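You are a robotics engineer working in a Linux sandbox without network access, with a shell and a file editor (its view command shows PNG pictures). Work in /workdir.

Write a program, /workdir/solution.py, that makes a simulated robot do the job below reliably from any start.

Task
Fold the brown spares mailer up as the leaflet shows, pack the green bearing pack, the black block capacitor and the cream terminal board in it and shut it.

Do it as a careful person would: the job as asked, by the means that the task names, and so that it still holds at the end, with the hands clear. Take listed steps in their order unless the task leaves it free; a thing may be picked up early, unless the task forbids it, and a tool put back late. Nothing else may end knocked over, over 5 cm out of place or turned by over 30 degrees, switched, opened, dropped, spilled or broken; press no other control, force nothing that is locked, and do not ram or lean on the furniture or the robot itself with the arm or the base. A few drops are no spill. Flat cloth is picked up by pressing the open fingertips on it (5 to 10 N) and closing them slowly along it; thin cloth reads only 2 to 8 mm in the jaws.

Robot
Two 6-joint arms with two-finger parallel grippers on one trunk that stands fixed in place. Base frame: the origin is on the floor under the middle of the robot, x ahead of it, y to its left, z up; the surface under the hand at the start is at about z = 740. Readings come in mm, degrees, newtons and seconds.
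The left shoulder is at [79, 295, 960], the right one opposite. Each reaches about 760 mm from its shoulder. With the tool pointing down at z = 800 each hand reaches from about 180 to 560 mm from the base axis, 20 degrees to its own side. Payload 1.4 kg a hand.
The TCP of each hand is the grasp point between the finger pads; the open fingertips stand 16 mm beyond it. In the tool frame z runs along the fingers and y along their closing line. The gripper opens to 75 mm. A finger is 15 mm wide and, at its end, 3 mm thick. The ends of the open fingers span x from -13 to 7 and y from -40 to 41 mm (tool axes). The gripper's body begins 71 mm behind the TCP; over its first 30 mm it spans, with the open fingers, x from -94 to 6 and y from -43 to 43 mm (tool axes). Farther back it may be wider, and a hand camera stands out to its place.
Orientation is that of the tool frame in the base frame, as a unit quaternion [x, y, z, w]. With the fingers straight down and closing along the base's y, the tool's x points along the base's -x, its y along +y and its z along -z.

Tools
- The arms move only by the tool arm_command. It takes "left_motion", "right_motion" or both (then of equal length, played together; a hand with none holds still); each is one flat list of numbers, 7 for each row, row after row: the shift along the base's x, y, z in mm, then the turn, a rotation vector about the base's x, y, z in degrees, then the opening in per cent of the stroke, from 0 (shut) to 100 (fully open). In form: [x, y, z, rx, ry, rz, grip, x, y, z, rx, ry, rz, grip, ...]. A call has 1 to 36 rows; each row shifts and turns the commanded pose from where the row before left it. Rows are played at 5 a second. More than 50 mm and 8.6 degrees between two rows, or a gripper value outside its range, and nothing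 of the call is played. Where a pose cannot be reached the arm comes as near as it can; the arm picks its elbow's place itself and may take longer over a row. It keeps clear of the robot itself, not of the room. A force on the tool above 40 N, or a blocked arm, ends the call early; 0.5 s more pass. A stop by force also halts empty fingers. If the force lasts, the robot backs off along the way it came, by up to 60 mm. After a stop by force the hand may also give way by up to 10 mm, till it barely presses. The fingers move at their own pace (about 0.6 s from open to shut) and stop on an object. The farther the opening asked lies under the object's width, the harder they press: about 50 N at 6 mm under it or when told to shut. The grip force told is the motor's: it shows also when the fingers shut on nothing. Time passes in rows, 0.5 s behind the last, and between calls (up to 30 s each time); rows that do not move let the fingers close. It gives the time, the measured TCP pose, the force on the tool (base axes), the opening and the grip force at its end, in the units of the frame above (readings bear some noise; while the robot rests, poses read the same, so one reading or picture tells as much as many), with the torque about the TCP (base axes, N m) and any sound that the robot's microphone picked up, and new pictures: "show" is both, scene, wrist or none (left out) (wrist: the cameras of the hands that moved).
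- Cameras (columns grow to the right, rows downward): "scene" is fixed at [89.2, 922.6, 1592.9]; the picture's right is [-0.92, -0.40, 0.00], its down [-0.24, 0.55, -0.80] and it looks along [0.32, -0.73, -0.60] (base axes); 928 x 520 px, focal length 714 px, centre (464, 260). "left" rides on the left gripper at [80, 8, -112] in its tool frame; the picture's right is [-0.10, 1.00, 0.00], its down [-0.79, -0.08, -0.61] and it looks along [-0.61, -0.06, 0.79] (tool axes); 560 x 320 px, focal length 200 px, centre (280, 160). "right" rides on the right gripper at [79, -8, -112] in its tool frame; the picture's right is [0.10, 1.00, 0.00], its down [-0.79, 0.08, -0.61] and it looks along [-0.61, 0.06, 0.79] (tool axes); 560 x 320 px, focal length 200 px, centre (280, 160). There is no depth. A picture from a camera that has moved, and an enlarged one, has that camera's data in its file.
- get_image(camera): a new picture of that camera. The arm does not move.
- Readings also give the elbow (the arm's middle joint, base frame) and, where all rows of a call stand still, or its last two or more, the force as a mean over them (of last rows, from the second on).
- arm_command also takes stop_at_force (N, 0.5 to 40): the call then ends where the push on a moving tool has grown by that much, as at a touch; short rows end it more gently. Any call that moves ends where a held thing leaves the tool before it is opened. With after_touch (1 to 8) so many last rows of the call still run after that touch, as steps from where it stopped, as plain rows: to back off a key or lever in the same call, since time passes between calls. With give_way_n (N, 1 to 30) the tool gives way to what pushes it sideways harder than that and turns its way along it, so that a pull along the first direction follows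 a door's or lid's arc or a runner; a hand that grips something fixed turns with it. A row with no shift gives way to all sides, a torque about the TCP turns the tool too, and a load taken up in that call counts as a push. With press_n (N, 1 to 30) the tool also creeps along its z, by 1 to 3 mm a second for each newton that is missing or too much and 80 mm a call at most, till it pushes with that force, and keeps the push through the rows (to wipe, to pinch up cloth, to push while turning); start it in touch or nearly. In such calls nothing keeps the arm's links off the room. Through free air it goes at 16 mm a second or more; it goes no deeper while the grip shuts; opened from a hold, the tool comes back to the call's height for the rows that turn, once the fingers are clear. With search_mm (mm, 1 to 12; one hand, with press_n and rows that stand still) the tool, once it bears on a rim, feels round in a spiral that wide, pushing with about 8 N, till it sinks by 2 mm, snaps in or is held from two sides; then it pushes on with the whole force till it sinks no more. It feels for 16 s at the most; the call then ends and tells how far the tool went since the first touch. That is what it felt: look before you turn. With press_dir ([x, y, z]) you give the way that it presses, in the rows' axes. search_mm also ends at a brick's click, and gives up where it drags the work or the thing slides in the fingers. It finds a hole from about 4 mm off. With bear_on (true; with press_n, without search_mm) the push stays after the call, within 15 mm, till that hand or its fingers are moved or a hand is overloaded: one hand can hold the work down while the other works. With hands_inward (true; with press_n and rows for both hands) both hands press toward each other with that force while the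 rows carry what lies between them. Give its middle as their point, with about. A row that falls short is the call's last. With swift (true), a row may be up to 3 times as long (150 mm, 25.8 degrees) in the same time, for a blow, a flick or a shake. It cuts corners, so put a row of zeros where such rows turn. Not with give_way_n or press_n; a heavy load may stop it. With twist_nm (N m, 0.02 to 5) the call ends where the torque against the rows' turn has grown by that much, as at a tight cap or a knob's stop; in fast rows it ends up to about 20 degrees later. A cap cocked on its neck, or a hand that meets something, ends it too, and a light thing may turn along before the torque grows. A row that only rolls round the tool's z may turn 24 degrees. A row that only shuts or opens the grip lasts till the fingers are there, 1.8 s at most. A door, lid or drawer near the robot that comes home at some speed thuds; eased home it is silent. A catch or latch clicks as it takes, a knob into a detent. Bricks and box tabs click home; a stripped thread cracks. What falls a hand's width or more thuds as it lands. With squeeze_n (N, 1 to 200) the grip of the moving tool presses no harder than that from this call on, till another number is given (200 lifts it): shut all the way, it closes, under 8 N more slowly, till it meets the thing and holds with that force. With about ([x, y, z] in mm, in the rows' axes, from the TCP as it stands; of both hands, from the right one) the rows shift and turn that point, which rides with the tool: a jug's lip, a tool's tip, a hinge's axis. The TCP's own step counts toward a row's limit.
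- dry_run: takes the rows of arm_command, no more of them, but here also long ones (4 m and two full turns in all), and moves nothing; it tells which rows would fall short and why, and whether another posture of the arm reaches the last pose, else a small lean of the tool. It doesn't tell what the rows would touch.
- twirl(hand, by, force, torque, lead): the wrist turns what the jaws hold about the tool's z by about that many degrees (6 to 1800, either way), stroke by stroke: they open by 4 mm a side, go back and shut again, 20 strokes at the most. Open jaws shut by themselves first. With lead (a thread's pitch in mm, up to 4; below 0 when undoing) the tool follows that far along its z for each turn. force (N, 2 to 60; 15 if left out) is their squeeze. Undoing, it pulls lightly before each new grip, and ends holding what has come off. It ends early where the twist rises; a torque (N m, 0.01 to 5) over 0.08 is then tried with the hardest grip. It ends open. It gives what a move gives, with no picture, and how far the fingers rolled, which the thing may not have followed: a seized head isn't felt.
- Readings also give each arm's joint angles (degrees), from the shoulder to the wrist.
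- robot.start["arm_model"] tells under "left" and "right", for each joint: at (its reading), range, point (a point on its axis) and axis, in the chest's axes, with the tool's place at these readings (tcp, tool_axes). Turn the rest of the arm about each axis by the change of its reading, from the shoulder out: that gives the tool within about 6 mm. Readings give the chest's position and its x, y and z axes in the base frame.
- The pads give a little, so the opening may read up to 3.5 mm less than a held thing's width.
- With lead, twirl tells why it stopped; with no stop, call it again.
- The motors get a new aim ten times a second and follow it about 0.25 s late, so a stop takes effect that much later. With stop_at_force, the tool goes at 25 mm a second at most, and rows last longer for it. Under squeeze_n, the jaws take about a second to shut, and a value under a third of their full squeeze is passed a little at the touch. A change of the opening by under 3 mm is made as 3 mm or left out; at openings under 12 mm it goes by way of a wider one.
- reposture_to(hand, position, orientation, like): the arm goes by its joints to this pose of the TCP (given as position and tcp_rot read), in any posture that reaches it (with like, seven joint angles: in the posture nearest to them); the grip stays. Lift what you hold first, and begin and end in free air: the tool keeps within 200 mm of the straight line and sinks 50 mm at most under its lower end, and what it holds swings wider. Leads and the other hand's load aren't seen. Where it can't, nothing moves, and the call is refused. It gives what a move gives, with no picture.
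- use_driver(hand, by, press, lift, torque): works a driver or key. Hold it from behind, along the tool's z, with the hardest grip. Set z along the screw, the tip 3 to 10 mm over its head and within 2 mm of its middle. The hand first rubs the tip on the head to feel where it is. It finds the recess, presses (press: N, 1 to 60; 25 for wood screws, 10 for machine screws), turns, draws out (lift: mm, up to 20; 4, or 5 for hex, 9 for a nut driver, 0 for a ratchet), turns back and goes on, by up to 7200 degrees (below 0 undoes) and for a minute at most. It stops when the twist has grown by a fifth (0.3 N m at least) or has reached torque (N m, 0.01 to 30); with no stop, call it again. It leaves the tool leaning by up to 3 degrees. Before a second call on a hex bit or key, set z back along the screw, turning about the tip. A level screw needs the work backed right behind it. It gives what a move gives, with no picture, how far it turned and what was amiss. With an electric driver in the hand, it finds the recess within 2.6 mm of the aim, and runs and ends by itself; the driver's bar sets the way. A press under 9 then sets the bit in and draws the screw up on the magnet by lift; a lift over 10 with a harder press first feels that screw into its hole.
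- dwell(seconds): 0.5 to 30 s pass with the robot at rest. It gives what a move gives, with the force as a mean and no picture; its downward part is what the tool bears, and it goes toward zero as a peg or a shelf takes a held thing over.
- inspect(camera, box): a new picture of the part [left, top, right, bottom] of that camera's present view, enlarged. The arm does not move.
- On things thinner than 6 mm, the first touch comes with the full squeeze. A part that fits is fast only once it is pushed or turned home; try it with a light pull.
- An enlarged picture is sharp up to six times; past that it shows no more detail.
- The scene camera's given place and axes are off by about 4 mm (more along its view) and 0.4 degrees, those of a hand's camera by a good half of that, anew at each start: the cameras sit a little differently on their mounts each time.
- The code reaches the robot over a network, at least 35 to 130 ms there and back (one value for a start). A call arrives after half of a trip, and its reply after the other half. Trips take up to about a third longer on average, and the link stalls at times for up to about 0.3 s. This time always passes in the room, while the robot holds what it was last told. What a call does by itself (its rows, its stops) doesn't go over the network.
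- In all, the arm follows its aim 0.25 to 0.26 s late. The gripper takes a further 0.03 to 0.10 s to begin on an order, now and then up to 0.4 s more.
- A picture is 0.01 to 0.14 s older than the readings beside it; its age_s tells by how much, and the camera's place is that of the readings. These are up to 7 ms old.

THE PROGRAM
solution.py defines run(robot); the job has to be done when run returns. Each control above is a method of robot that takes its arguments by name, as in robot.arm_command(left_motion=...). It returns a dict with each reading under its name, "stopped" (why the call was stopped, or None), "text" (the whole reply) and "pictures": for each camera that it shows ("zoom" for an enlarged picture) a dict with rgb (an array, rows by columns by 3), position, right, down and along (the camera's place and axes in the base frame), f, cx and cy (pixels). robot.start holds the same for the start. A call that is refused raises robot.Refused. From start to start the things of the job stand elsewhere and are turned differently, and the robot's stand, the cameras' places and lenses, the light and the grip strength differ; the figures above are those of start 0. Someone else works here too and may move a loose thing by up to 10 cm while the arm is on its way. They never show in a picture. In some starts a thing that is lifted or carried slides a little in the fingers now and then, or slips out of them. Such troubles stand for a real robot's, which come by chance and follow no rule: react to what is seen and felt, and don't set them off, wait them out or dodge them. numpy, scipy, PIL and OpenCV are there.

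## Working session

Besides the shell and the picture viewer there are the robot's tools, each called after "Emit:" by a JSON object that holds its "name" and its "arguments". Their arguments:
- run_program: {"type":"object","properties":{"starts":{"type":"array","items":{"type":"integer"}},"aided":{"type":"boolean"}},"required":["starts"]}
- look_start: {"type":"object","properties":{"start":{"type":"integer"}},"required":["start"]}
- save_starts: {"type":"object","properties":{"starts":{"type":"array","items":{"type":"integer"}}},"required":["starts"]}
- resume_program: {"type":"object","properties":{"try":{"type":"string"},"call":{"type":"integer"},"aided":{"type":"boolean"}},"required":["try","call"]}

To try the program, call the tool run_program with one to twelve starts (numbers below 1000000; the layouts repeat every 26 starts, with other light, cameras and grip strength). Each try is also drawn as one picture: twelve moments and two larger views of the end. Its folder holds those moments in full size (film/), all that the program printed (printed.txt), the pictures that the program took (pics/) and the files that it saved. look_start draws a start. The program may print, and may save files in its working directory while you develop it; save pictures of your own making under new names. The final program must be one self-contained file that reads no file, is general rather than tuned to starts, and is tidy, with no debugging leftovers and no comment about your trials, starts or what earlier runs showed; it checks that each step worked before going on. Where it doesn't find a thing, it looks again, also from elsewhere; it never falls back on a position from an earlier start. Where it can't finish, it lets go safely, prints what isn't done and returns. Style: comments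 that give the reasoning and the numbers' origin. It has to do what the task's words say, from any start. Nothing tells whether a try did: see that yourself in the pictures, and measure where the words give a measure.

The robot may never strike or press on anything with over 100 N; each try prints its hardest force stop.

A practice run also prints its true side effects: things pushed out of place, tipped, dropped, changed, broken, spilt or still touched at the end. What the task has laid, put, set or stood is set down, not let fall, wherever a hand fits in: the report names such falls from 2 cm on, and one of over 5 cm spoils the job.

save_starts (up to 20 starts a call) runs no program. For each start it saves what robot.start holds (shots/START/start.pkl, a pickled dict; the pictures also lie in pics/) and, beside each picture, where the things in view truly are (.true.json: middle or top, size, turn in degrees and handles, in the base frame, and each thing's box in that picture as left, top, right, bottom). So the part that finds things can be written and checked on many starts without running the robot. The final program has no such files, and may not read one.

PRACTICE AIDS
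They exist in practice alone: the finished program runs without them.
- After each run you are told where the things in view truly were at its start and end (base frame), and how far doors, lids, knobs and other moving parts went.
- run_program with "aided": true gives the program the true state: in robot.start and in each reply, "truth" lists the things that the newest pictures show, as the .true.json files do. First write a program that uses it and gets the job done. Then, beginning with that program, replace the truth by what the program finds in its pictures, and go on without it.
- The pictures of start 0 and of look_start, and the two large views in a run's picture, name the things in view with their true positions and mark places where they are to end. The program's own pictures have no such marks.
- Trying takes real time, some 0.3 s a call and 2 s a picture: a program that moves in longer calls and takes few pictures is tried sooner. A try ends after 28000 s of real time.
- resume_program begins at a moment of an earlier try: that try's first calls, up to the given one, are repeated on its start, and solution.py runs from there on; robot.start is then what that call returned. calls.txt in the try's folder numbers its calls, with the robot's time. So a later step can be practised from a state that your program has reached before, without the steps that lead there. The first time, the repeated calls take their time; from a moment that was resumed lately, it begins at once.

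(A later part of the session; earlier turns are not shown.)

```bash
cd /workdir; cat src/c_mailer.py src/f_watch.py
```

```text
# ----------------------------------------------------------------------------------- the mailer

# The die-cut, measured on pictures of the flat blank. Creases, from the middle of the base:
WALL, EAR, OUTER, TOP, INNER, LID, WING, TUCK = 56.5, 85.0, 88.4, 146.3, 153.1, 114.5, 77.0, 224.0
EAR_END, INNER_END = 137.3, 209.0
CENTROID = 47j      # of its area
SIDES = {1: "right ", -1: "left "}


def die_cut():
    """Each panel, parents first: its parent, a point and the direction of its crease (folding up
    is positive) and its outline, anticlockwise on the flat blank."""
    def both(half):
        return half + [(-x, y) for x, y in reversed(half)]

    panels = {
        "base": (None, (0, 0), (1, 0), both([(OUTER, -WALL), (OUTER, WALL)])),
        "front wall": ("base", (0, -WALL), (-1, 0),
                       both([(0, -103.8), (7.4, -106.9), (10.5, -114.3), (EAR, -114.3), (EAR, -WALL)])),
        "back wall": ("base", (0, WALL), (1, 0), both([(EAR, WALL), (EAR, LID)])),
        "lid": ("back wall", (0, LID), (1, 0), both([(WING, LID), (WING, TUCK)])),
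        "tuck": ("lid", (0, TUCK), (1, 0), both([(72.3, TUCK), (72.3, 254), (70.6, 262.4),
                                                 (65.9, 269.6), (58.7, 274.3), (50.3, 276)])),
    }
    ear = [(EAR, 60), (133.3, 60), (EAR_END, 64), (EAR_END, 96.4), (112.5, 110.4), (EAR, 112.4)]
    right = {
        "front ear": ("front wall", EAR, [(x, -y) for x, y in reversed(ear)]),
        "back ear": ("back wall", EAR, ear),
        "outer wall": ("base", OUTER, [(OUTER, -57.9), (TOP, -57.9), (TOP, 57.9), (OUTER, 57.9)]),
        "wall top": ("outer wall", TOP, [(TOP, -54), (INNER, -54), (INNER, 54), (TOP, 54)]),
        "inner wall": ("wall top", INNER,
                       [(INNER, -54), (INNER_END, -50.8), (INNER_END, 50.8), (INNER, 54)]),
        "lid wing": ("lid", WING, [(WING, 117.3), (85, 118.8), (93, 122.5), (101, 128.5), (109, 138),
                                   (125.8, 163.5), (125.8, 200.5), (WING, 217.5)]),
    }
    for side, prefix in SIDES.items():
        for name, (parent, crease, outline) in right.items():
            panels[prefix + name] = (prefix + parent if parent in right else parent,
                                     (side * crease, 0), (0, -side),
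                                     [(side * x, y) for x, y in outline[::side]])
    return {name: (parent, np.array([*point, 0.0]), np.array([*axis, 0.0]),
                   np.array([(x, y, 0.0) for x, y in outline]))
            for name, (parent, point, axis, outline) in panels.items()}


PANELS = die_cut()


class Frame:
    """The mailer's frame as one hand sees it: x runs out to that hand's side, so one description
    of a move serves both hands."""

    def __init__(self, centre, yaw, side=1):
        self.origin = np.array([*centre, TABLE])
        self.axes = turn(Z, yaw) * [side, 1, 1]

    def at(self, x, y, z):
        return self.origin + self.axes @ [x, y, z]

    def way(self, x, y, z):
        return self.axes @ [x, y, z]

    def aim(self, along, camera):
        return attitude(self.way(*along), self.way(*camera))


class Mailer:
    """Where the mailer lies and how far each crease is folded."""

    def __init__(self, centre, yaw):
        self.centre, self.yaw = np.array(centre, float), yaw
        self.angles = dict.fromkeys(PANELS, 0.0)

    def but(self, angles, move=(0, 0, 0)):
        """A copy with other angles at these creases, moved along x and y and turned."""
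        other = Mailer(self.centre + move[:2], self.yaw + move[2])
        other.angles = self.angles | angles
        return other

    def frame(self, arm):
        return Frame(self.centre, self.yaw, arm.side)

    def placed(self):
        """Axes and origins that carry each panel from the flat die-cut to where it is."""
        poses = {None: (turn(Z, self.yaw), np.array([*self.centre, TABLE + CARD / 2]))}
        for name, (parent, point, axis, _) in PANELS.items():
            axes, origin = poses[parent]
            folded = axes @ turn(axis, self.angles[name])
            poses[name] = folded, origin + (axes - folded) @ point
        return [np.array(column) for column in zip(*list(poses.values())[1:])]


def corners(size, x=0, y=0, z=0):
    """Those of a cuboid of this size, with the middle of its underside at x, y, z."""
    return np.array([(i, j, k) for i in (-0.5, 0.5) for j in (-0.5, 0.5) for k in (0, 1)]) * size + [x, y, z]


class Part:
    """A thing to pack: its length, width and height, the cuboids that it is made of, its hues and
    where it lies."""

    def __init__(self, name, size, solids, period, hues, gaps, bleed):
        self.name, self.size, self.solids = name, np.array(size, float), solids
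        self.period = period    # the turn after which it looks the same
        self.hues = hues
        self.gaps = gaps        # the width of the marks on it that have other hues
        self.bleed = bleed      # pixels by which its hues spread beyond its outline
        self.centre, self.yaw, self.floor = None, 0.0, TABLE


def the_parts():
    """Sizes and hues were measured on pictures. Two lugs stand out of the capacitor's side, and the
    board's brass studs, too thin to count, stand 7 mm over its slab."""
    lugs = [corners((5, 9, 2), x, 16.5, 12) for x in (-14, 14)]
    return [Part("green bearing pack", (50, 50, 18), [corners((50, 50, 18))], 90,
                 [GREEN, PALE_GREEN], 26, 1.6),
            Part("black block capacitor", (47, 42, 21), [corners((47, 33, 21), y=-4.5), *lugs], 360,
                 [GREY], 0, 0.2),
            Part("cream terminal board", (56, 36, 23), [corners((56, 36, 16))], 180,
                 [CREAM, BRASS], 30, 1.2)]

# Joint readings, the same for both arms. At REST a hand waits high beside the mailer and its camera
# has all of it in view. The SURVEY postures keep each hand to its own side, 75 mm over the table or
# more, and were chosen so that together they best pin down the errors of the working postures.
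REST = (16, -9, 98, 76, 77, -37)
SURVEY = [REST, (54, -11, 124, 67, 117, -80), (-2, 49, 65, 73, 55, -93), (-1, 29, 97, 76, 50, -91),
          (46, -3, 150, -7, 119, -56), (54, -15, 144, 35, 140, -8), (12, 51, 78, 76, 54, 47),
          (18, 37, 98, 58, 60, 59), (-28, 18, 123, 25, 29, 93), REST, (12, 15, 138, -15, 53, -33),
          (14, 12, 136, 4, 43, -45), REST]
LOOKOUTS = [REST, (-12, 5, 100, 70, 85, -10), (10, 25, 65, 75, 85, 30)]
FIXED = (1e-3, 1e-3)
WIDE = (30, 22, 16, 12, 8, 6, 4, 3, 2, 2)


def sight_blank(view, guesses):
    """Fit this view's camera to the flat blank. Gives the blank's place that did it, the moved view
    and the covariance of its camera, or None if under 90 of the rim's 230 points show."""
    best = (90, None)
    for box in guesses:
        moved = copy.copy(view)
        (found,), covariance = fit(box, [moved], FIXED, {}, WIDE)
        if found > best[0]:
            best = found, (box, moved, covariance[-7:-1, -7:-1])
    return best[1]


def adjust_arm(arm, shots):
    """Find the joints' offsets, the foot's shift and tilt and the camera's mount that bring the
    camera to where each picture of the blank shows it to have been. Gives each picture's misfit."""
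    def misfits(values):
        arm.offset, arm.shift, arm.tilt, arm.mount = np.split(values, [6, 9, 11])
        for q, position, axes, weight in shots:
            p, now = arm.camera(q)
            yield weight @ np.r_[axes.T @ (p - position), rotvec(axes.T @ now)]

    # The errors' usual sizes. The arms' weight tips the trunk forward by about a degree.
    spread = np.repeat([3, 15, 0.6, 2.3, 4.5, 0.25], [6, 3, 2, 2, 1, 3])
    usual = -1.0 * (np.arange(17) == 10)
    values = least_squares(lambda v: np.concatenate([*misfits(v), (v - usual) / spread]),
                           np.r_[arm.offset, arm.shift, arm.tilt, arm.mount], loss="soft_l1",
                           f_scale=2, x_scale="jac", max_nfev=4).x
    return [np.linalg.norm(misfit) for misfit in misfits(values)]


class Watch(Rig):
    """What the cameras tell: the arms' errors, and where the mailer and the parts are."""

    def __init__(self, robot):
        super().__init__(robot)
        self.parts = the_parts()
        self.eyes = {name: View(picture, picture["position"], camera_axes(picture), (6, 0.5))
                     for name, picture in robot.start["pictures"].items()}

    def rest(self, arm, gap=OPEN):
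        arm.posture(REST, gap)

    def view(self, camera, points=None, slack=(1.5, 0.25)):
        """A new view by that camera, enlarged to what shows these points if any are given."""
        eye = self.eyes[camera]
        if camera != "scene":
            eye.position, eye.axes = getattr(self, camera).camera()
        if points is None:
            picture = self.robot.get_image(camera=camera)["pictures"][camera]
        else:
            pixels = eye.project(points)
            low = np.clip(pixels.min(0), 0, eye.size - 60)
            box = [int(v) for v in (*low, *np.clip(pixels.max(0), low + 60, eye.size))]
            picture = self.robot.inspect(camera=camera, box=box)["pictures"]["zoom"]
        hands = self.left.hand() + self.right.hand()
        return View(picture, eye.position, eye.axes, slack, eye.cast, hands)

    def views(self, points=None, posture=REST):
        """Bring both hands, which are clear of the work, to a posture and use all three cameras."""
        for arm in self.arms:
            arm.posture(posture, OPEN).wait(2)
        self.play()
        return [self.view(camera, points) for camera in self.eyes]

    def round_mailer(self, margin, angles={}):
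        axes, origins = self.box.but(angles).placed()
        rim = np.einsum("pij,pj->pi", axes[RIM_PANELS], RIM_POINTS) + origins[RIM_PANELS]
        return np.vstack([rim + margin * way for way in (X, -X, Y, -Y, Z)])

    # ---- calibration

    def calibrate(self):
        """The flat blank is the target: its die-cut is known and it lies on the table. The scene
        camera says where, and both arms are then brought to agree with that. The survey counts
        only if the blank lay still meanwhile."""
        for posture in LOOKOUTS * 2:
            for arm in self.arms:
                arm.posture(posture)
            self.play()
            view = self.view("scene", slack=(6, 0.5))
            if not (seen := sight_blank(view, flat_candidates([view]))):
                continue
            self.box = seen[0]
            view = self.view("scene", self.round_mailer(40), (6, 0.5))
            fit(self.box, [view], (30, 5), {}, WIDE)
            self.eyes["scene"].position, self.eyes["scene"].axes = view.position, view.axes
            views = self.survey()
            after = copy.copy(self.box)
            (found,), _ = fit(after, [self.view("scene", self.round_mailer(40), FIXED)], (10, 3), {})
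            moved = np.linalg.norm(after.centre - self.box.centre) + 3 * abs(after.yaw - self.box.yaw)
            print('   moved', moved, found)
            if views and found > 90 and moved < 2.5:
                return views
        raise Stuck("the flat blank could not be measured")

    def survey(self):
        """Gives the views taken, or none if too few of them agree on an arm's errors."""
        shots, misfits, views = {arm: [] for arm in self.arms}, {}, []
        for posture in SURVEY:
            for arm in self.arms:
                arm.posture(posture, OPEN).wait(2)
            self.play(show="wrist")
            for arm in self.arms:
                view = View(self.reply["pictures"][arm.name], *arm.camera(), (30, 5),
                            self.eyes[arm.name].cast, arm.hand())
                if not (seen := sight_blank(view, [self.box]) or sight_blank(view, flat_candidates([view]))):
                    continue
                box, view, covariance = seen
                back = turn(Z, self.box.yaw - box.yaw)
                view.position = [*self.box.centre, 0] + back @ (view.position - [*box.centre, 0])
                view.axes = back @ view.axes
                # The readings' rounding adds some 0.07 degree and 0.3 mm to each picture's error.
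                weight = np.linalg.cholesky(np.linalg.inv(
                    covariance + np.diag(np.repeat([0.3, 0.07], 3) ** 2))).T
                shots[arm].append((arm.q, view.position, view.axes, weight))
                misfits[arm] = adjust_arm(arm, shots[arm])
                views.append(view)
        for arm in self.arms: print('  ', arm.name, np.array(misfits[arm]), arm.offset, arm.shift, arm.tilt, arm.mount)
        return views if all(np.sum(np.less(misfits.get(arm, []), 5)) >= 6 for arm in self.arms) else []

    # ---- the parts

    def floor_at(self, centre):
        """The height of what a part lies on there: the card, or the table."""
        place = (complex(*centre) - complex(*self.box.centre)) / heading(self.box.yaw)
        panel = SHEET[tuple(np.clip([place.imag + 300, place.real + 300], 0, 599).astype(int))]
        flat = panel and all(abs(self.box.angles[name]) < 25 for name in lineage(NAMES[panel - 1]))
        return TABLE + CARD * bool(flat)

    def spot(self, part, views, guesses, least=1.12):
        """Put the part where it matches the views best near one of the guesses, if well enough."""
        score, centre, yaw = max((match_part(part, views, guess, self.floor_at(guess))
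                                  for guess in guesses), key=lambda match: match[0])
        print('   spot', part.name, f'{score:.2f}', centre, yaw)
        if score > least:
            part.centre, part.yaw, part.floor = centre, yaw, self.floor_at(centre)
        return score > least

    def find(self, part, views=()):
        """Seek a part all over the table, from other places too if it doesn't show."""
        views = list(views)
        for posture in [None] * bool(views) + LOOKOUTS:
            views += self.views(posture=posture) if posture else []
            guesses = part_candidates(part, views)
            if self.spot(part, views, guesses):
                return
        raise Stuck(f"the {part.name} was not found")

    # ---- the mailer

    def look(self, expected={}, loose=None):
        """Measure the mailer after a step that should have left some creases at these angles."""
        loose = list(expected) if loose is None else loose
        points = np.vstack([self.round_mailer(60), self.round_mailer(60, expected)])
        for posture in [REST, *LOOKOUTS]:
            views = self.views(points, posture)
            score, share, box = locate(self.box.but(expected), views, loose)
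            if share < 0.8 or any(abs(box.angles[name] - expected[name]) > 15 for name in expected):
                score, share, box = max((score, share, box), locate(self.box, views, loose),
                                        key=lambda match: match[0])
            self.looked(views, expected, loose, share, box)
            if share > 0.7 and (points is None or np.linalg.norm(box.centre - self.box.centre) < 40):
                self.box = box
                return
            points = None
        raise Stuck("the mailer was lost from sight")

    def look_flat(self):
        for posture in LOOKOUTS:
            views = self.views(posture=posture)
            found, box = max(((sum(fit(box, copy.deepcopy(views), (30, 5), {}, WIDE)[0]), box)
                              for box in flat_candidates(views, 2)), key=lambda match: match[0])
            print('   flat', found, box.centre, box.yaw)
            if found > 200:
                self.box = box.but(self.box.angles)
                return
        raise Stuck("the blank was lost from sight")
```

```bash
cd /workdir; cat src/g_parts.py src/h_place.py src/dev.py
```

```text
# ------------------------------------------------------------------------------ moving the parts

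HOME = 412              # both hands reach all of the mailer with the middle of its base at this x
PACKING_LEAN = 20       # keeps the gripper's body off the lid while the fingers are in the box
LEANS = range(10, 51, 5)        # beyond 50 degrees the hand's camera meets the table


class Dropped(Stuck):
    pass


def grip_pose(centre, floor, bearing, lean):
    """The pose that has a part's middle between the pads and the fingertips 5 mm over what it lies
    on. The hand leans toward its camera's side, which has this bearing."""
    camera = turn(Z, bearing) @ X
    axes = attitude(-camera * sin(lean) - Z * cos(lean), camera)
    pad = axes @ [-5, 0, -8] - camera * max(0, lean - 40)      # a far part is taken by its near end
    return np.array([*(centre - pad[:2]), floor + 5 + lowest(axes)]), axes


def across_length(part):
    """The quarter turns from a part's yaw at which the jaws close along its length."""
    return range(4) if part.size[0] == part.size[1] else (1, 3)


class Handler(Watch):
    def lift(self, arm, height=90):
        """Queue the way straight up to this height over the table."""
        arm.to(by=Z * max(0, TABLE + height - arm.pose(arm.wanted)[0][2]), speed=200)

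    def grips(self, arm, part, quarters, leans):
        """The reachable grips of a part as (bearing, lean). First come those that lean least, roll
        the wrist least and keep the open fingers away from the other parts. A part that is only
        to be shifted may be taken askew if need be."""
        found = []
        for skews in [(0,), (15, -15), (30, -30)][:len(leans)]:
            for bearing in np.add.outer(part.yaw + 90 * np.array(quarters), skews).ravel():
                for lean in leans:
                    p, axes = grip_pose(part.centre, part.floor, bearing, lean)
                    if arm.reaches(p, axes) and arm.reaches(p + 50 * Z, axes):
                        tight = max(0, *(48 - np.linalg.norm(p[:2] + side * axes[:2, 1] - other.centre)
                                         for other in self.parts if other is not part for side in (-41, 41)))
                        found.append((lean + abs(arm.solve(p, axes)[5]) / 10 + 4 * tight, bearing, lean))
                        break
            if found:
                break
        return [grip[1:] for grip in sorted(found)]

    def close_up(self, arm, part):
        """Measure a part with the camera of the hand that hovers over it."""
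        view = self.view(arm.name, corners((130, 130, 25), *part.centre, part.floor))
        return self.spot(part, [view], [part.centre], 0.9)

    def pick(self, arm, part, quarters, leans):
        """Take up a part. Gives the grip's bearing and lean, the part's width in the jaws and how
        far toward the camera's side it lies off the pads, or None if no such grip is in reach."""
        for _ in range(5):
            if not (grips := self.grips(arm, part, quarters, leans)):
                return None
            hover, axes = grip_pose(part.centre, part.floor, *grips[0])
            arm.swing(hover + 50 * Z, axes, OPEN).wait(2)
            self.play()
            if not self.close_up(arm, part):
                self.lift(arm, 150)
                self.find(part)
                continue
            near = [grip for grip in self.grips(arm, part, quarters, leans)
                    if abs(wrap(grip[0] - grips[0][0])) < 35]
            if not near or np.linalg.norm(part.centre - hover[:2]) > 25:
                continue
            bearing, lean = near[0]
            p, axes = grip_pose(part.centre, part.floor, bearing, lean)
            arm.to(p + 27 * Z, axes)
            self.settle(arm, 2)
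            arm.to(p, speed=60)
            self.settle(arm, 2.5, 1)
            print('   grip miss', arm.miss(), 'lean', lean)
            off = arm.miss() @ turn(Z, bearing) @ X
            if arm.miss()[2] > -7:      # else a fingertip stands on something
                arm.wait(4, 0)
                self.play()
                # Across the capacitor the fingers fit between its lugs, 9 mm in.
                width = part.size[int(abs(sin(bearing - part.yaw)) < 0.7)]
                print('   opening', arm.opening, width)
                if -14 < arm.opening - width < 4 + 50 * abs(sin(2 * (bearing - part.yaw))):
                    width = arm.opening + 1.5
                    arm.to(by=32 * Z, speed=80)
                    return bearing, lean, width, off
            arm.wait(3, OPEN).to(by=50 * Z)
        raise Stuck(f"the {part.name} could not be picked up")

    def set_down(self, arm, p, axes, width, slide=0):
        """Lower the held part till it bears on what is under it, slide it along and let go."""
        self.play()
        if arm.opening < width - 8:
            raise Dropped("a part slipped from the fingers")
        arm.to(p + 7 * Z, axes, speed=70)
        self.settle(arm, 2, 2)
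        arm.to(p - Z, speed=30).to(push=-2 * Z)
        if np.any(slide):
            arm.to(by=slide, push=1.2 * unit(slide) - Z, speed=25)
        arm.wait(1).to().wait(2, width + 9)

    def shift_part(self, arm, part, costs):
        """Lay a part at the cheapest of the table's places that this hand reaches, if it can be
        turned so that it can later be packed from there."""
        if not (held := self.pick(arm, part, range(4), LEANS)):
            raise Stuck(f"the {part.name} is out of reach")
        taken, lean, width, _ = held
        laid = copy.copy(part)
        laid.floor, options = TABLE, []
        for cell in np.argsort(costs, axis=None)[:400:20]:
            laid.centre = self.table.grid.reshape(-1, 3)[cell, :2]
            inward = np.angle(complex(*(arm.points[0][:2] - laid.centre)), deg=True)
            for bearing in inward + np.array([0, 22, -22, 45, -45, 70, -70]):
                p, axes = grip_pose(laid.centre, TABLE, bearing, lean)
                if arm.reaches(p, axes) and arm.reaches(p + 50 * Z, axes):
                    laid.yaw = part.yaw + bearing - taken
                    packable = any(arm.reaches(*grip_pose(laid.centre, TABLE, laid.yaw + 90 * quarter, PACKING_LEAN), 10)
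                                   for quarter in across_length(part))
                    options.append((not packable, len(options), p, axes, laid.centre, laid.yaw))
            if options:
                break
        else:
            options = [(True, 0, *grip_pose(part.centre, part.floor, taken, lean), part.centre, part.yaw)]
        _, _, p, axes, part.centre, part.yaw = min(options)
        part.floor = self.floor_at(part.centre)
        arm.swing(p + 35 * Z, axes)
        self.set_down(arm, p, axes, width)
        arm.to(by=50 * Z, gap=min(OPEN, width + 20)).wait(2)
        self.play()
        if not self.close_up(arm, part):
            self.lift(arm, 150)
            self.find(part)

    def parking_costs(self, arm, part, goal):
        """How ill each place on the table suits a part while the mailer is placed and folded."""
        table, places = self.table, self.table.places
        centroids = np.linspace(complex(*self.box.centre) + heading(self.box.yaw) * CENTROID,
                                goal + heading(-90) * CENTROID, 5)
        # How far to the side the hands pass low over the table while they fold, with a part's radius.
        swept = np.interp(places.real - HOME, [40, 70, 195, 225, 265, 300], [355, 330, 330, 265, 265, 150])
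        reach = np.abs(places - complex(*arm.points[0][:2]))
        lacks = [(8, 48 - table.room), (8, table.edge + 40 - places.real), (8, 255 - places.real),
                 (5, 50 - table.distance(table.under(self.box))),
                 (1, 280 - np.abs(places[..., None] - centroids).min(2)),
                 (3, swept + (places - goal).imag * arm.side),
                 (1, reach - 500), (5, reach - 590), (5, 230 - reach)]
        lacks += [(5, 85 - np.abs(places - complex(*other.centre)))
                  for other in self.parts if other is not part]
        return sum(weight * np.maximum(lack, 0) for weight, lack in lacks)

    def hand_for(self, part):
        """The hand on the part's side, unless only the other one reaches it."""
        near = self.left if part.centre[1] > 0 else self.right
        return near if self.grips(near, part, range(4), LEANS) else self.other(near)

    def park(self, goal):
        """Move the parts off the blank and out of the way of its turning and folding."""
        for _ in range(7):
            gains = []
            for part in self.parts:
                arm = self.hand_for(part)
                costs = self.parking_costs(arm, part, goal)
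                now = self.table.at(costs, complex(*part.centre))
                costs = costs + 0.05 * np.abs(self.table.places - complex(*part.centre))
                gains.append((now - costs.min(), arm, part, costs))
            gain, arm, part, costs = max(gains, key=lambda option: option[0])
            print('   gains', [round(g[0]) for g in gains], 'best', round(costs.min()))
            if gain < 30:
                return
            self.rest(self.other(arm))
            try:
                self.shift_part(arm, part, costs)
            except Dropped:
                self.lift(arm, 150)
                self.find(part)
            self.lift(arm, 110)

    def pack_part(self, arm, part, x, slide):
        f = self.box.frame(arm)
        outward = self.box.yaw + (0 if arm.side > 0 else 180)
        if not (held := self.pick(arm, part, across_length(part), [PACKING_LEAN])):
            self.shift_part(arm, part, np.abs(self.table.places - complex(*f.at(200, 10, 0)[:2])))
            held = self.pick(arm, part, across_length(part), [PACKING_LEAN])
        _, _, width, off = held
        p, axes = grip_pose(f.at(x - off, -3, 0)[:2], TABLE + CARD, outward, PACKING_LEAN)
        here = f.axes.T @ (arm.pose(arm.wanted)[0] - f.origin)
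        arm.to(f.at(max(here[0], 200), here[1], here[2])).swing(f.at(190, -12, here[2]), axes)
        arm.to(f.at(150, -12, 82)).to(p + f.way(0, -5, 72))
        self.settle(arm, 3, 2)
        self.set_down(arm, p, axes, width, f.way(slide, 0, 0))
        arm.to(by=f.way(0, -3, 75), speed=80).wait(2)
        self.play()
        part.centre, part.floor = f.at(x + slide, -3, 0)[:2], TABLE + CARD
        self.close_up(arm, part)
        self.look({}, ["lid"])

    def pack(self):
        bearing, capacitor, board = self.parts
        self.pack_part(self.left, bearing, -3, 0)
        self.pack_part(self.left, capacitor, 50, -8)
        self.pack_part(self.right, board, 54, -8)

# ------------------------------------------------------- bringing the blank in front of the robot

# Places on the right half of the flat blank's rim that a fingertip can push, with the bearing of
# the inward normal there.
RIM = [(40, -114.3, 90), (75, -114.3, 90), (137.3, -80, 180), (165, -53.3, 90), (190, -52, 90),
       (209, 0, 180), (212, 30, 180), (212, -30, 180), (165, 53.3, 270), (190, 52, 270),
       (137.3, 80, 180), (125.8, 182, 180), (105, 207.7, 251), (72.3, 245, 180), (30, 276, 270)]
GYRATION = 135.0    # the mean lever of the table's friction about the centroid
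DIG = 0.35
OUTLINE = np.array([complex(*corner[:2]) for *_, outline in PANELS.values() for corner in outline])


def pushes():
    """Contact, inward normal, pole and turn of each push tried. While the fingertip sticks to the
    rim, friction's ellipsoidal limit surface makes the blank turn about a pole fixed in it."""
    found = []
    for x, y, bearing in RIM + [(-x, y, 180 - bearing) for x, y, bearing in RIM]:
        for slant in (-20, 0, 20):
            contact, force = complex(x, y), heading(bearing + slant)
            rate = (np.conj(contact - CENTROID) * force).imag / GYRATION ** 2
            pole = CENTROID + 1j * force / rate
            found += [(contact, heading(bearing), pole, np.sign(rate) * length / abs(contact - pole))
                      for length in (8, 16, 30, 50, 80, 120, 170)]
    contact, normal, pole, angle = np.array(found).T
    return contact, normal, pole, angle.real


class Placer(Handler):
    def flat_goal(self):
        """A place for the flat blank, clear of the leaflet and other things. Its wings are in easy
        reach at x = 380, but the front of its base has to be on the table."""
        goals = (np.arange(HOME, 340, -5)[:, None] + 1j * np.arange(-25, 16, 10)).ravel()
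        room = self.table.at(self.table.room, goals[:, None] + heading(-90) * OUTLINE).min(1)
        best = max(380, self.table.edge + 57)
        return goals[np.argmax(10 * np.minimum(room, 14) - np.abs(goals.real - best) - np.abs(goals.imag + 5))]

    def room(self):
        """The table's room with the parts counted as things in the way."""
        return np.min([self.table.room] + [np.abs(self.table.places - complex(*part.centre)) - 33
                                           for part in self.parts], axis=0)

    def ranked_pushes(self, goal):
        """The pushes in the order of their worth, looking three pushes ahead."""
        contact, normal, pole, angle = pushes()
        feet = np.array([complex(*arm.points[0][:2]) for arm in self.arms])
        edge, room = self.table.edge, self.room()
        centre, yaw = np.array([complex(*self.box.centre)]), np.array([heading(self.box.yaw)])
        start = centre + yaw * CENTROID
        first, total = np.arange(len(pole))[None], 0
        for weight in (1, 1.5, 2):
            centre, yaw = centre[:, None], yaw[:, None]
            path = [centre + yaw * (pole + (contact - pole) * np.exp(1j * angle * part))
                    for part in (0, 0.5, 1)]
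            entry = self.table.at(room, path[0] - 18 * yaw * normal)
            poses = [(centre + yaw * pole * (1 - np.exp(1j * angle * part)), yaw * np.exp(1j * angle * part))
                     for part in (0.5, 1)]
            centre, yaw = poses[1]
            middle = centre + yaw * CENTROID
            span = np.abs(np.array(path)[..., None] - feet)
            fine = ((np.real(path).min(0) > max(edge + 15, 235)) & (entry > 14)
                    & ((span.max(0) < 570) & (span.min(0) > 230)).any(-1)
                    & (middle.real > min(edge + 70, start.real))
                    & (middle.real < max(goal.real + 90, start.real))
                    & (np.abs(middle.imag) < max(70, np.abs(start.imag))))
            off = middle - goal - heading(-90) * CENTROID
            cost = np.sqrt(off.real ** 2 + 0.3 * off.imag ** 2 + (150 * np.angle(yaw * 1j)) ** 2)
            total = np.where(fine, total + weight * np.maximum(cost, 4), np.inf).ravel()
            best = np.argsort(total)[:4000]
            for place, way in poses:
                rim = place.ravel()[best, None] + way.ravel()[best, None] * OUTLINE
                total[best] += 8 * np.maximum(10 - self.table.at(room, rim), 0).sum(1)
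            best = best[np.argsort(total[best])][:4000 if weight == 2 else 250]
            first, total = np.broadcast_to(first, fine.shape).ravel()[best, None], total[best, None]
            centre, yaw = centre.ravel()[best], yaw.ravel()[best]
        return list(dict.fromkeys(first[np.isfinite(total)]))

    def push_blank(self, goal, skip=0):
        """One push at the rim, with the shut fingertips sliding on the table."""
        centre, yaw = complex(*self.box.centre), heading(self.box.yaw)
        for index in self.ranked_pushes(goal)[skip:60]:
            contact, normal, pole, angle = (column[index] for column in pushes())
            track = [contact - 18 * normal] + [pole + (contact - 4 * normal - pole) * np.exp(1j * a)
                                               for a in np.linspace(0, angle, 5)]
            track = [np.array([p.real, p.imag, TABLE]) for p in centre + yaw * np.array(track)]
            for lean, roll in ((5, 0), (15, 0), (25, 0), (35, 0), (5, 70), (5, -70), (15, 70), (15, -70)):
                for arm in sorted(self.arms, key=lambda a: np.linalg.norm(a.points[0] - track[3])):
                    out = unit((track[3] - arm.points[0]) * [1, 1, 0])
                    axes = attitude(out * sin(lean) - Z * cos(lean), turn(Z, roll) @ -out)
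                    if (all(arm.reaches(p, axes) for p in (track[0], track[5], track[3],
                                                          track[0] + 60 * Z, track[5] + 90 * Z))
                            and all(arm.digs(a, axes, unit(b - a)) < DIG for a, b in zip(track, track[1:]))):
                        print('   push',arm.name,contact,lean,roll,'-> %.0f %.0f %.0f'%((q:=centre+yaw*pole*(1-np.exp(1j*angle))).real,q.imag,self.box.yaw+np.degrees(angle))); self.predicted=q,self.box.yaw+np.degrees(angle)
                        return self.slide_tip(arm, [p + lowest(axes) * Z for p in track], axes)
        raise Stuck("no hand reaches a rim of the blank to push it into place")

    def slide_tip(self, arm, track, axes):
        arm.swing(track[0] + 60 * Z, axes, gap=0).to(track[0] + 8 * Z)
        self.settle(arm, 3)
        arm.to(track[0], speed=40).to(push=-6 * Z)
        for a, b in zip(track, track[1:]):
            arm.to(b, push=-6 * Z + 5 * unit(b - a), speed=70)
        arm.wait(1).to(push=-4 * Z).to(by=3 * Z - 3 * unit(track[-1] - track[-2]))
        self.lift(arm)

    def place_blank(self, goal):
        """Turn the front wall toward the robot, where both hands reach all of the mailer."""
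        for _ in range(25):
            self.look_flat()
            off = complex(*self.box.centre) - goal
            if abs(off.real) < 8 and abs(off.imag) < 22 and abs(wrap(self.box.yaw + 90)) < 5:
                return
            self.push_blank(goal)
        raise Stuck("the blank could not be pushed into place")

    def set_out(self):
        views = self.calibrate()
        for part in self.parts:
            self.find(part, views)
        self.table = Table(views, self.box, self.parts)
        goal = self.flat_goal()
        print('edge', self.table.edge, 'goal', goal)
        self.park(goal)
        self.place_blank(goal)

# ======== development only
import pickle, sys, traceback, builtins, time
np.set_printoptions(precision=1, suppress=True, linewidth=200)
def print(*a,**k):
    with open('log.txt','a') as f: builtins.print(*a,**k,file=f)
class Counted:
    def __init__(s,robot,n=0): s.robot=robot; s.n=n; s.start=robot.start; s.Refused=robot.Refused; s.T={}; s.told={}; s.gauge=np.zeros(2); s.eat(robot.start)
    def eat(s,r):
        s.seen=set()
        for t in r.get('truth') or []: n=t['name'].replace('brown spares mailer ','').replace(' flap',''); s.T[n]=t; s.seen.add(n)
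    def __getattr__(s,k):
        if k.startswith('_'): raise AttributeError(k)
        f=getattr(s.robot,k)
        def call(**kw):
            s.n+=1; r=f(**kw); s.eat(r)
            for l in r['text'].split('\n'):
                if l=='taken' or 'cx and cy' in l or 'stops so far' in l: continue
                if ':' not in l or 'reach' in l or 'stop' in l or 'sound' in l or 'heard' in l: print('  !!',s.n,l[:260])
            return r
        return call
def short(n): return ''.join(w[0] for w in n.split()).upper() if ' ' in n else n
def true_box(job):
    T=job.robot.T; m=T['brown spares mailer']; b=Mailer(m['centre'][:2]+job.robot.gauge,m['yaw']); b.angles|={n:T[n]['now'] for n in b.angles if n in T}; return b
def tell(job,tag=''):
    rb=job.robot; T=rb.T
    if 'brown spares mailer' not in T: return print(f"[{tag}] c{rb.n} t{job.reply['t']:.0f}")
    m=T['brown spares mailer']; b=true_box(job); new={n:t['now'] for n,t in sorted(T.items()) if 'now' in t and n in rb.seen and abs(t['now']-rb.told.get(n,0))>1.4}; rb.told|=new
    print(f"[{tag}] c{rb.n} t{job.reply['t']:.0f} box({b.centre[0]:.0f},{b.centre[1]:.0f},{m['yaw']:.0f},tilt{m['tilt']:.0f})",' '.join(f"{short(n)}{v:.0f}" for n,v in new.items()))
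    for p in job.parts:
        if p.name in rb.seen:
            t=T[p.name]; c=np.array(t['centre'])+[*rb.gauge,0]
            if np.linalg.norm(c-rb.told.get(p.name,0))>2.5:
                f=b.frame(job.right); rb.told[p.name]=c; print('     ',p.name[:5],c,'yaw',t['yaw'],'in box',f.axes.T@(c-f.origin),'%.0f tilt %.0f'%(wrap(t['yaw']-b.yaw),t['tilt']))
_vi=View.__init__
def _vinit(self,picture,*a,**k):
    _vi(self,picture,*a,**k); self.args=({k:picture[k] for k in('f','cx','cy')}|{'png':cv2.imencode('.png',picture['rgb'][...,::-1])[1]},copy.deepcopy(a),k)
View.__init__=_vinit
def freeze(o):
    if type(o) in(Arm,Mailer,Part,Table): return ('obj',type(o).__name__,o.__dict__)
    if type(o) is View: return ('view',o.args,o.position,o.axes,o.cast)
    if type(o) is dict: return {k:freeze(v) for k,v in o.items()}
    if type(o) is list: return [freeze(v) for v in o]
    return o
def thaw(o):
    if type(o) is tuple and o and isinstance(o[0],str) and o[0]=='obj': c=globals()[o[1]]; n=c.__new__(c); n.__dict__=o[2]; return n
    if type(o) is tuple and o and isinstance(o[0],str) and o[0]=='view':
        p,a,k=o[1]; v=View(p|{'rgb':cv2.imdecode(p['png'],1)[...,::-1]},*a,**k); v.position,v.axes=o[2:4]; return v
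    if type(o) is dict: return {k:thaw(v) for k,v in o.items()}
    if type(o) is list: return [thaw(v) for v in o]
    return o
def record(job,kind,views,**more):
    aided='brown spares mailer' in job.robot.T
    pickle.dump(freeze(dict(views=list(views),box=job.box,parts=job.parts,true=true_box(job) if aided else None,T=job.robot.T,gauge=job.robot.gauge,**more)),open(f'{kind}{job.robot.n:03d}.pkl','wb'))
def shot(job,views,tag):
    I=[cv2.resize(cv2.imdecode(v.args[0]['png'],1),(560,320)) for v in views]
    cv2.imwrite(f'z{job.robot.n:03d}.jpg',cv2.putText(np.hstack(I),f'{job.robot.n} {tag}',(5,25),0,.8,(0,255,255),2))
def differ(b,t): return f"d({b.centre[0]-t.centre[0]:.1f},{b.centre[1]-t.centre[1]:.1f},{wrap(b.yaw-t.yaw):.1f}) "+' '.join(f'{short(n)}{b.angles[n]-t.angles[n]:+.0f}' for n in NAMES if abs(b.angles[n]-t.angles[n])>2.5)
def truth_look(job,expected={}):
    job.box.angles|=expected
    views=job.views(job.round_mailer(60)); record(job,'look',views,expected=expected); job.robot.seen=set(job.robot.T); tag=' '.join(map(short,expected)); tell(job,'look '+tag); shot(job,views,tag)
    t=true_box(job); b=copy.deepcopy(t); found,_=fit(b,views,(5,2),dict.fromkeys(NAMES[1:],4.)); print('      fit',found,differ(b,t))
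    job.box=t
    if np.linalg.norm(b.centre-t.centre)<3.5 and abs(b.yaw-t.yaw)<2: t.centre,t.yaw=b.centre,b.yaw
def save(job,name):
    job.play(); rb=job.robot
    pickle.dump((rb.n,rb.T,rb.gauge,freeze({k:v for k,v in job.__dict__.items() if k not in('robot','arms','reply')})),open(name+'.pkl','wb')); print('CHECKPOINT',name,'call',rb.n)
def load(robot,name,run):
    n,T,g,d=pickle.load(open(f'/workdir/runs/{run}/{name}.pkl','rb'))
    job=Job.__new__(Job); job.__dict__=thaw(d); job.robot=Counted(robot,n); job.robot.T=T|job.robot.T; job.robot.gauge=g; job.reply=robot.start; job.arms=(job.left,job.right); return job
def probe(job,arm,tag='',pic=()):
    job.play()
    if pic and 'brown spares mailer' in job.robot.T:
        I=[]; seen=set()
        for cam in pic: I.append(cv2.resize(job.robot.get_image(camera=cam)['pictures'][cam]['rgb'][...,::-1],(560,320))); seen|=job.robot.seen
        job.robot.seen=seen; cv2.imwrite(f'z{job.robot.n:03d}.jpg',cv2.putText(np.hstack(I),f'{job.robot.n} {tag}',(5,25),0,.8,(0,255,255),2))
    tell(job,tag); a=arm; f=job.box.frame(a)
    J=a.chain(a.q+a.offset,TIP)[2]; lag=np.where(a.heading>0,a.friction[1],a.friction[0])*(a.heading!=0)
    tau=np.radians(a.aim-a.q-lag)*STIFFNESS; w=1/(STIFFNESS*np.abs(FRICTION).mean(0)); F=np.linalg.lstsq(J[:3].T/1000*w[:,None],tau*w,rcond=None)[0]
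    print('     ',a.name[0],'tip',f.axes.T@(a.pose()[0]-f.origin),'miss',f.axes.T@a.miss(),'F',f.axes.T@F,'dq',a.wanted-a.q,'gap',a.opening)
Job.probe=probe
_cal=Job.calibrate
def calibrate(job):
    views=_cal(job); T=job.robot.T
    if 'brown spares mailer' in T: m=T['brown spares mailer']; job.robot.gauge=job.box.centre-m['centre'][:2]; print('gauge',job.robot.gauge,job.box.yaw-m['yaw'])
    job.robot.seen=set(T); tell(job,'calibrated'); record(job,'survey',views); return views
Job.calibrate=calibrate
_spot=Job.spot
def spot(job,part,views,guesses,*a,**k):
    record(job,'spot'+part.name[0],views if len(views)<8 else [],guesses=[np.array(g) for g in guesses]); ok=_spot(job,part,views,guesses,*a,**k)
    if len(views)==1: shot(job,views,part.name)
    if part.name in job.robot.T and ok: t=job.robot.T[part.name]; print('      err',part.centre-job.robot.gauge-t['centre'][:2],wrap(part.yaw-t['yaw'],dict(g=90,b=360,c=180)[part.name[0]]))
    return ok
Job.spot=spot
_flat=Job.look_flat
def look_flat(job): _flat(job); job.robot.seen=set(job.robot.T); tell(job,'flat')
Job.look_flat=look_flat
def guarded(job,steps):
    try:
        for name in steps: t=time.process_time(); (getattr(job,name) if isinstance(name,str) else name)(); print(f'== {name} done, cpu {time.process_time()-t:.0f}')
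    except Exception:
        print(traceback.format_exc()); builtins.print('FAILED',traceback.format_exc()[-200:])
        for a in job.arms: a.rows=[]
        job.probe(job.right,'failed',['scene','left','right'])
```

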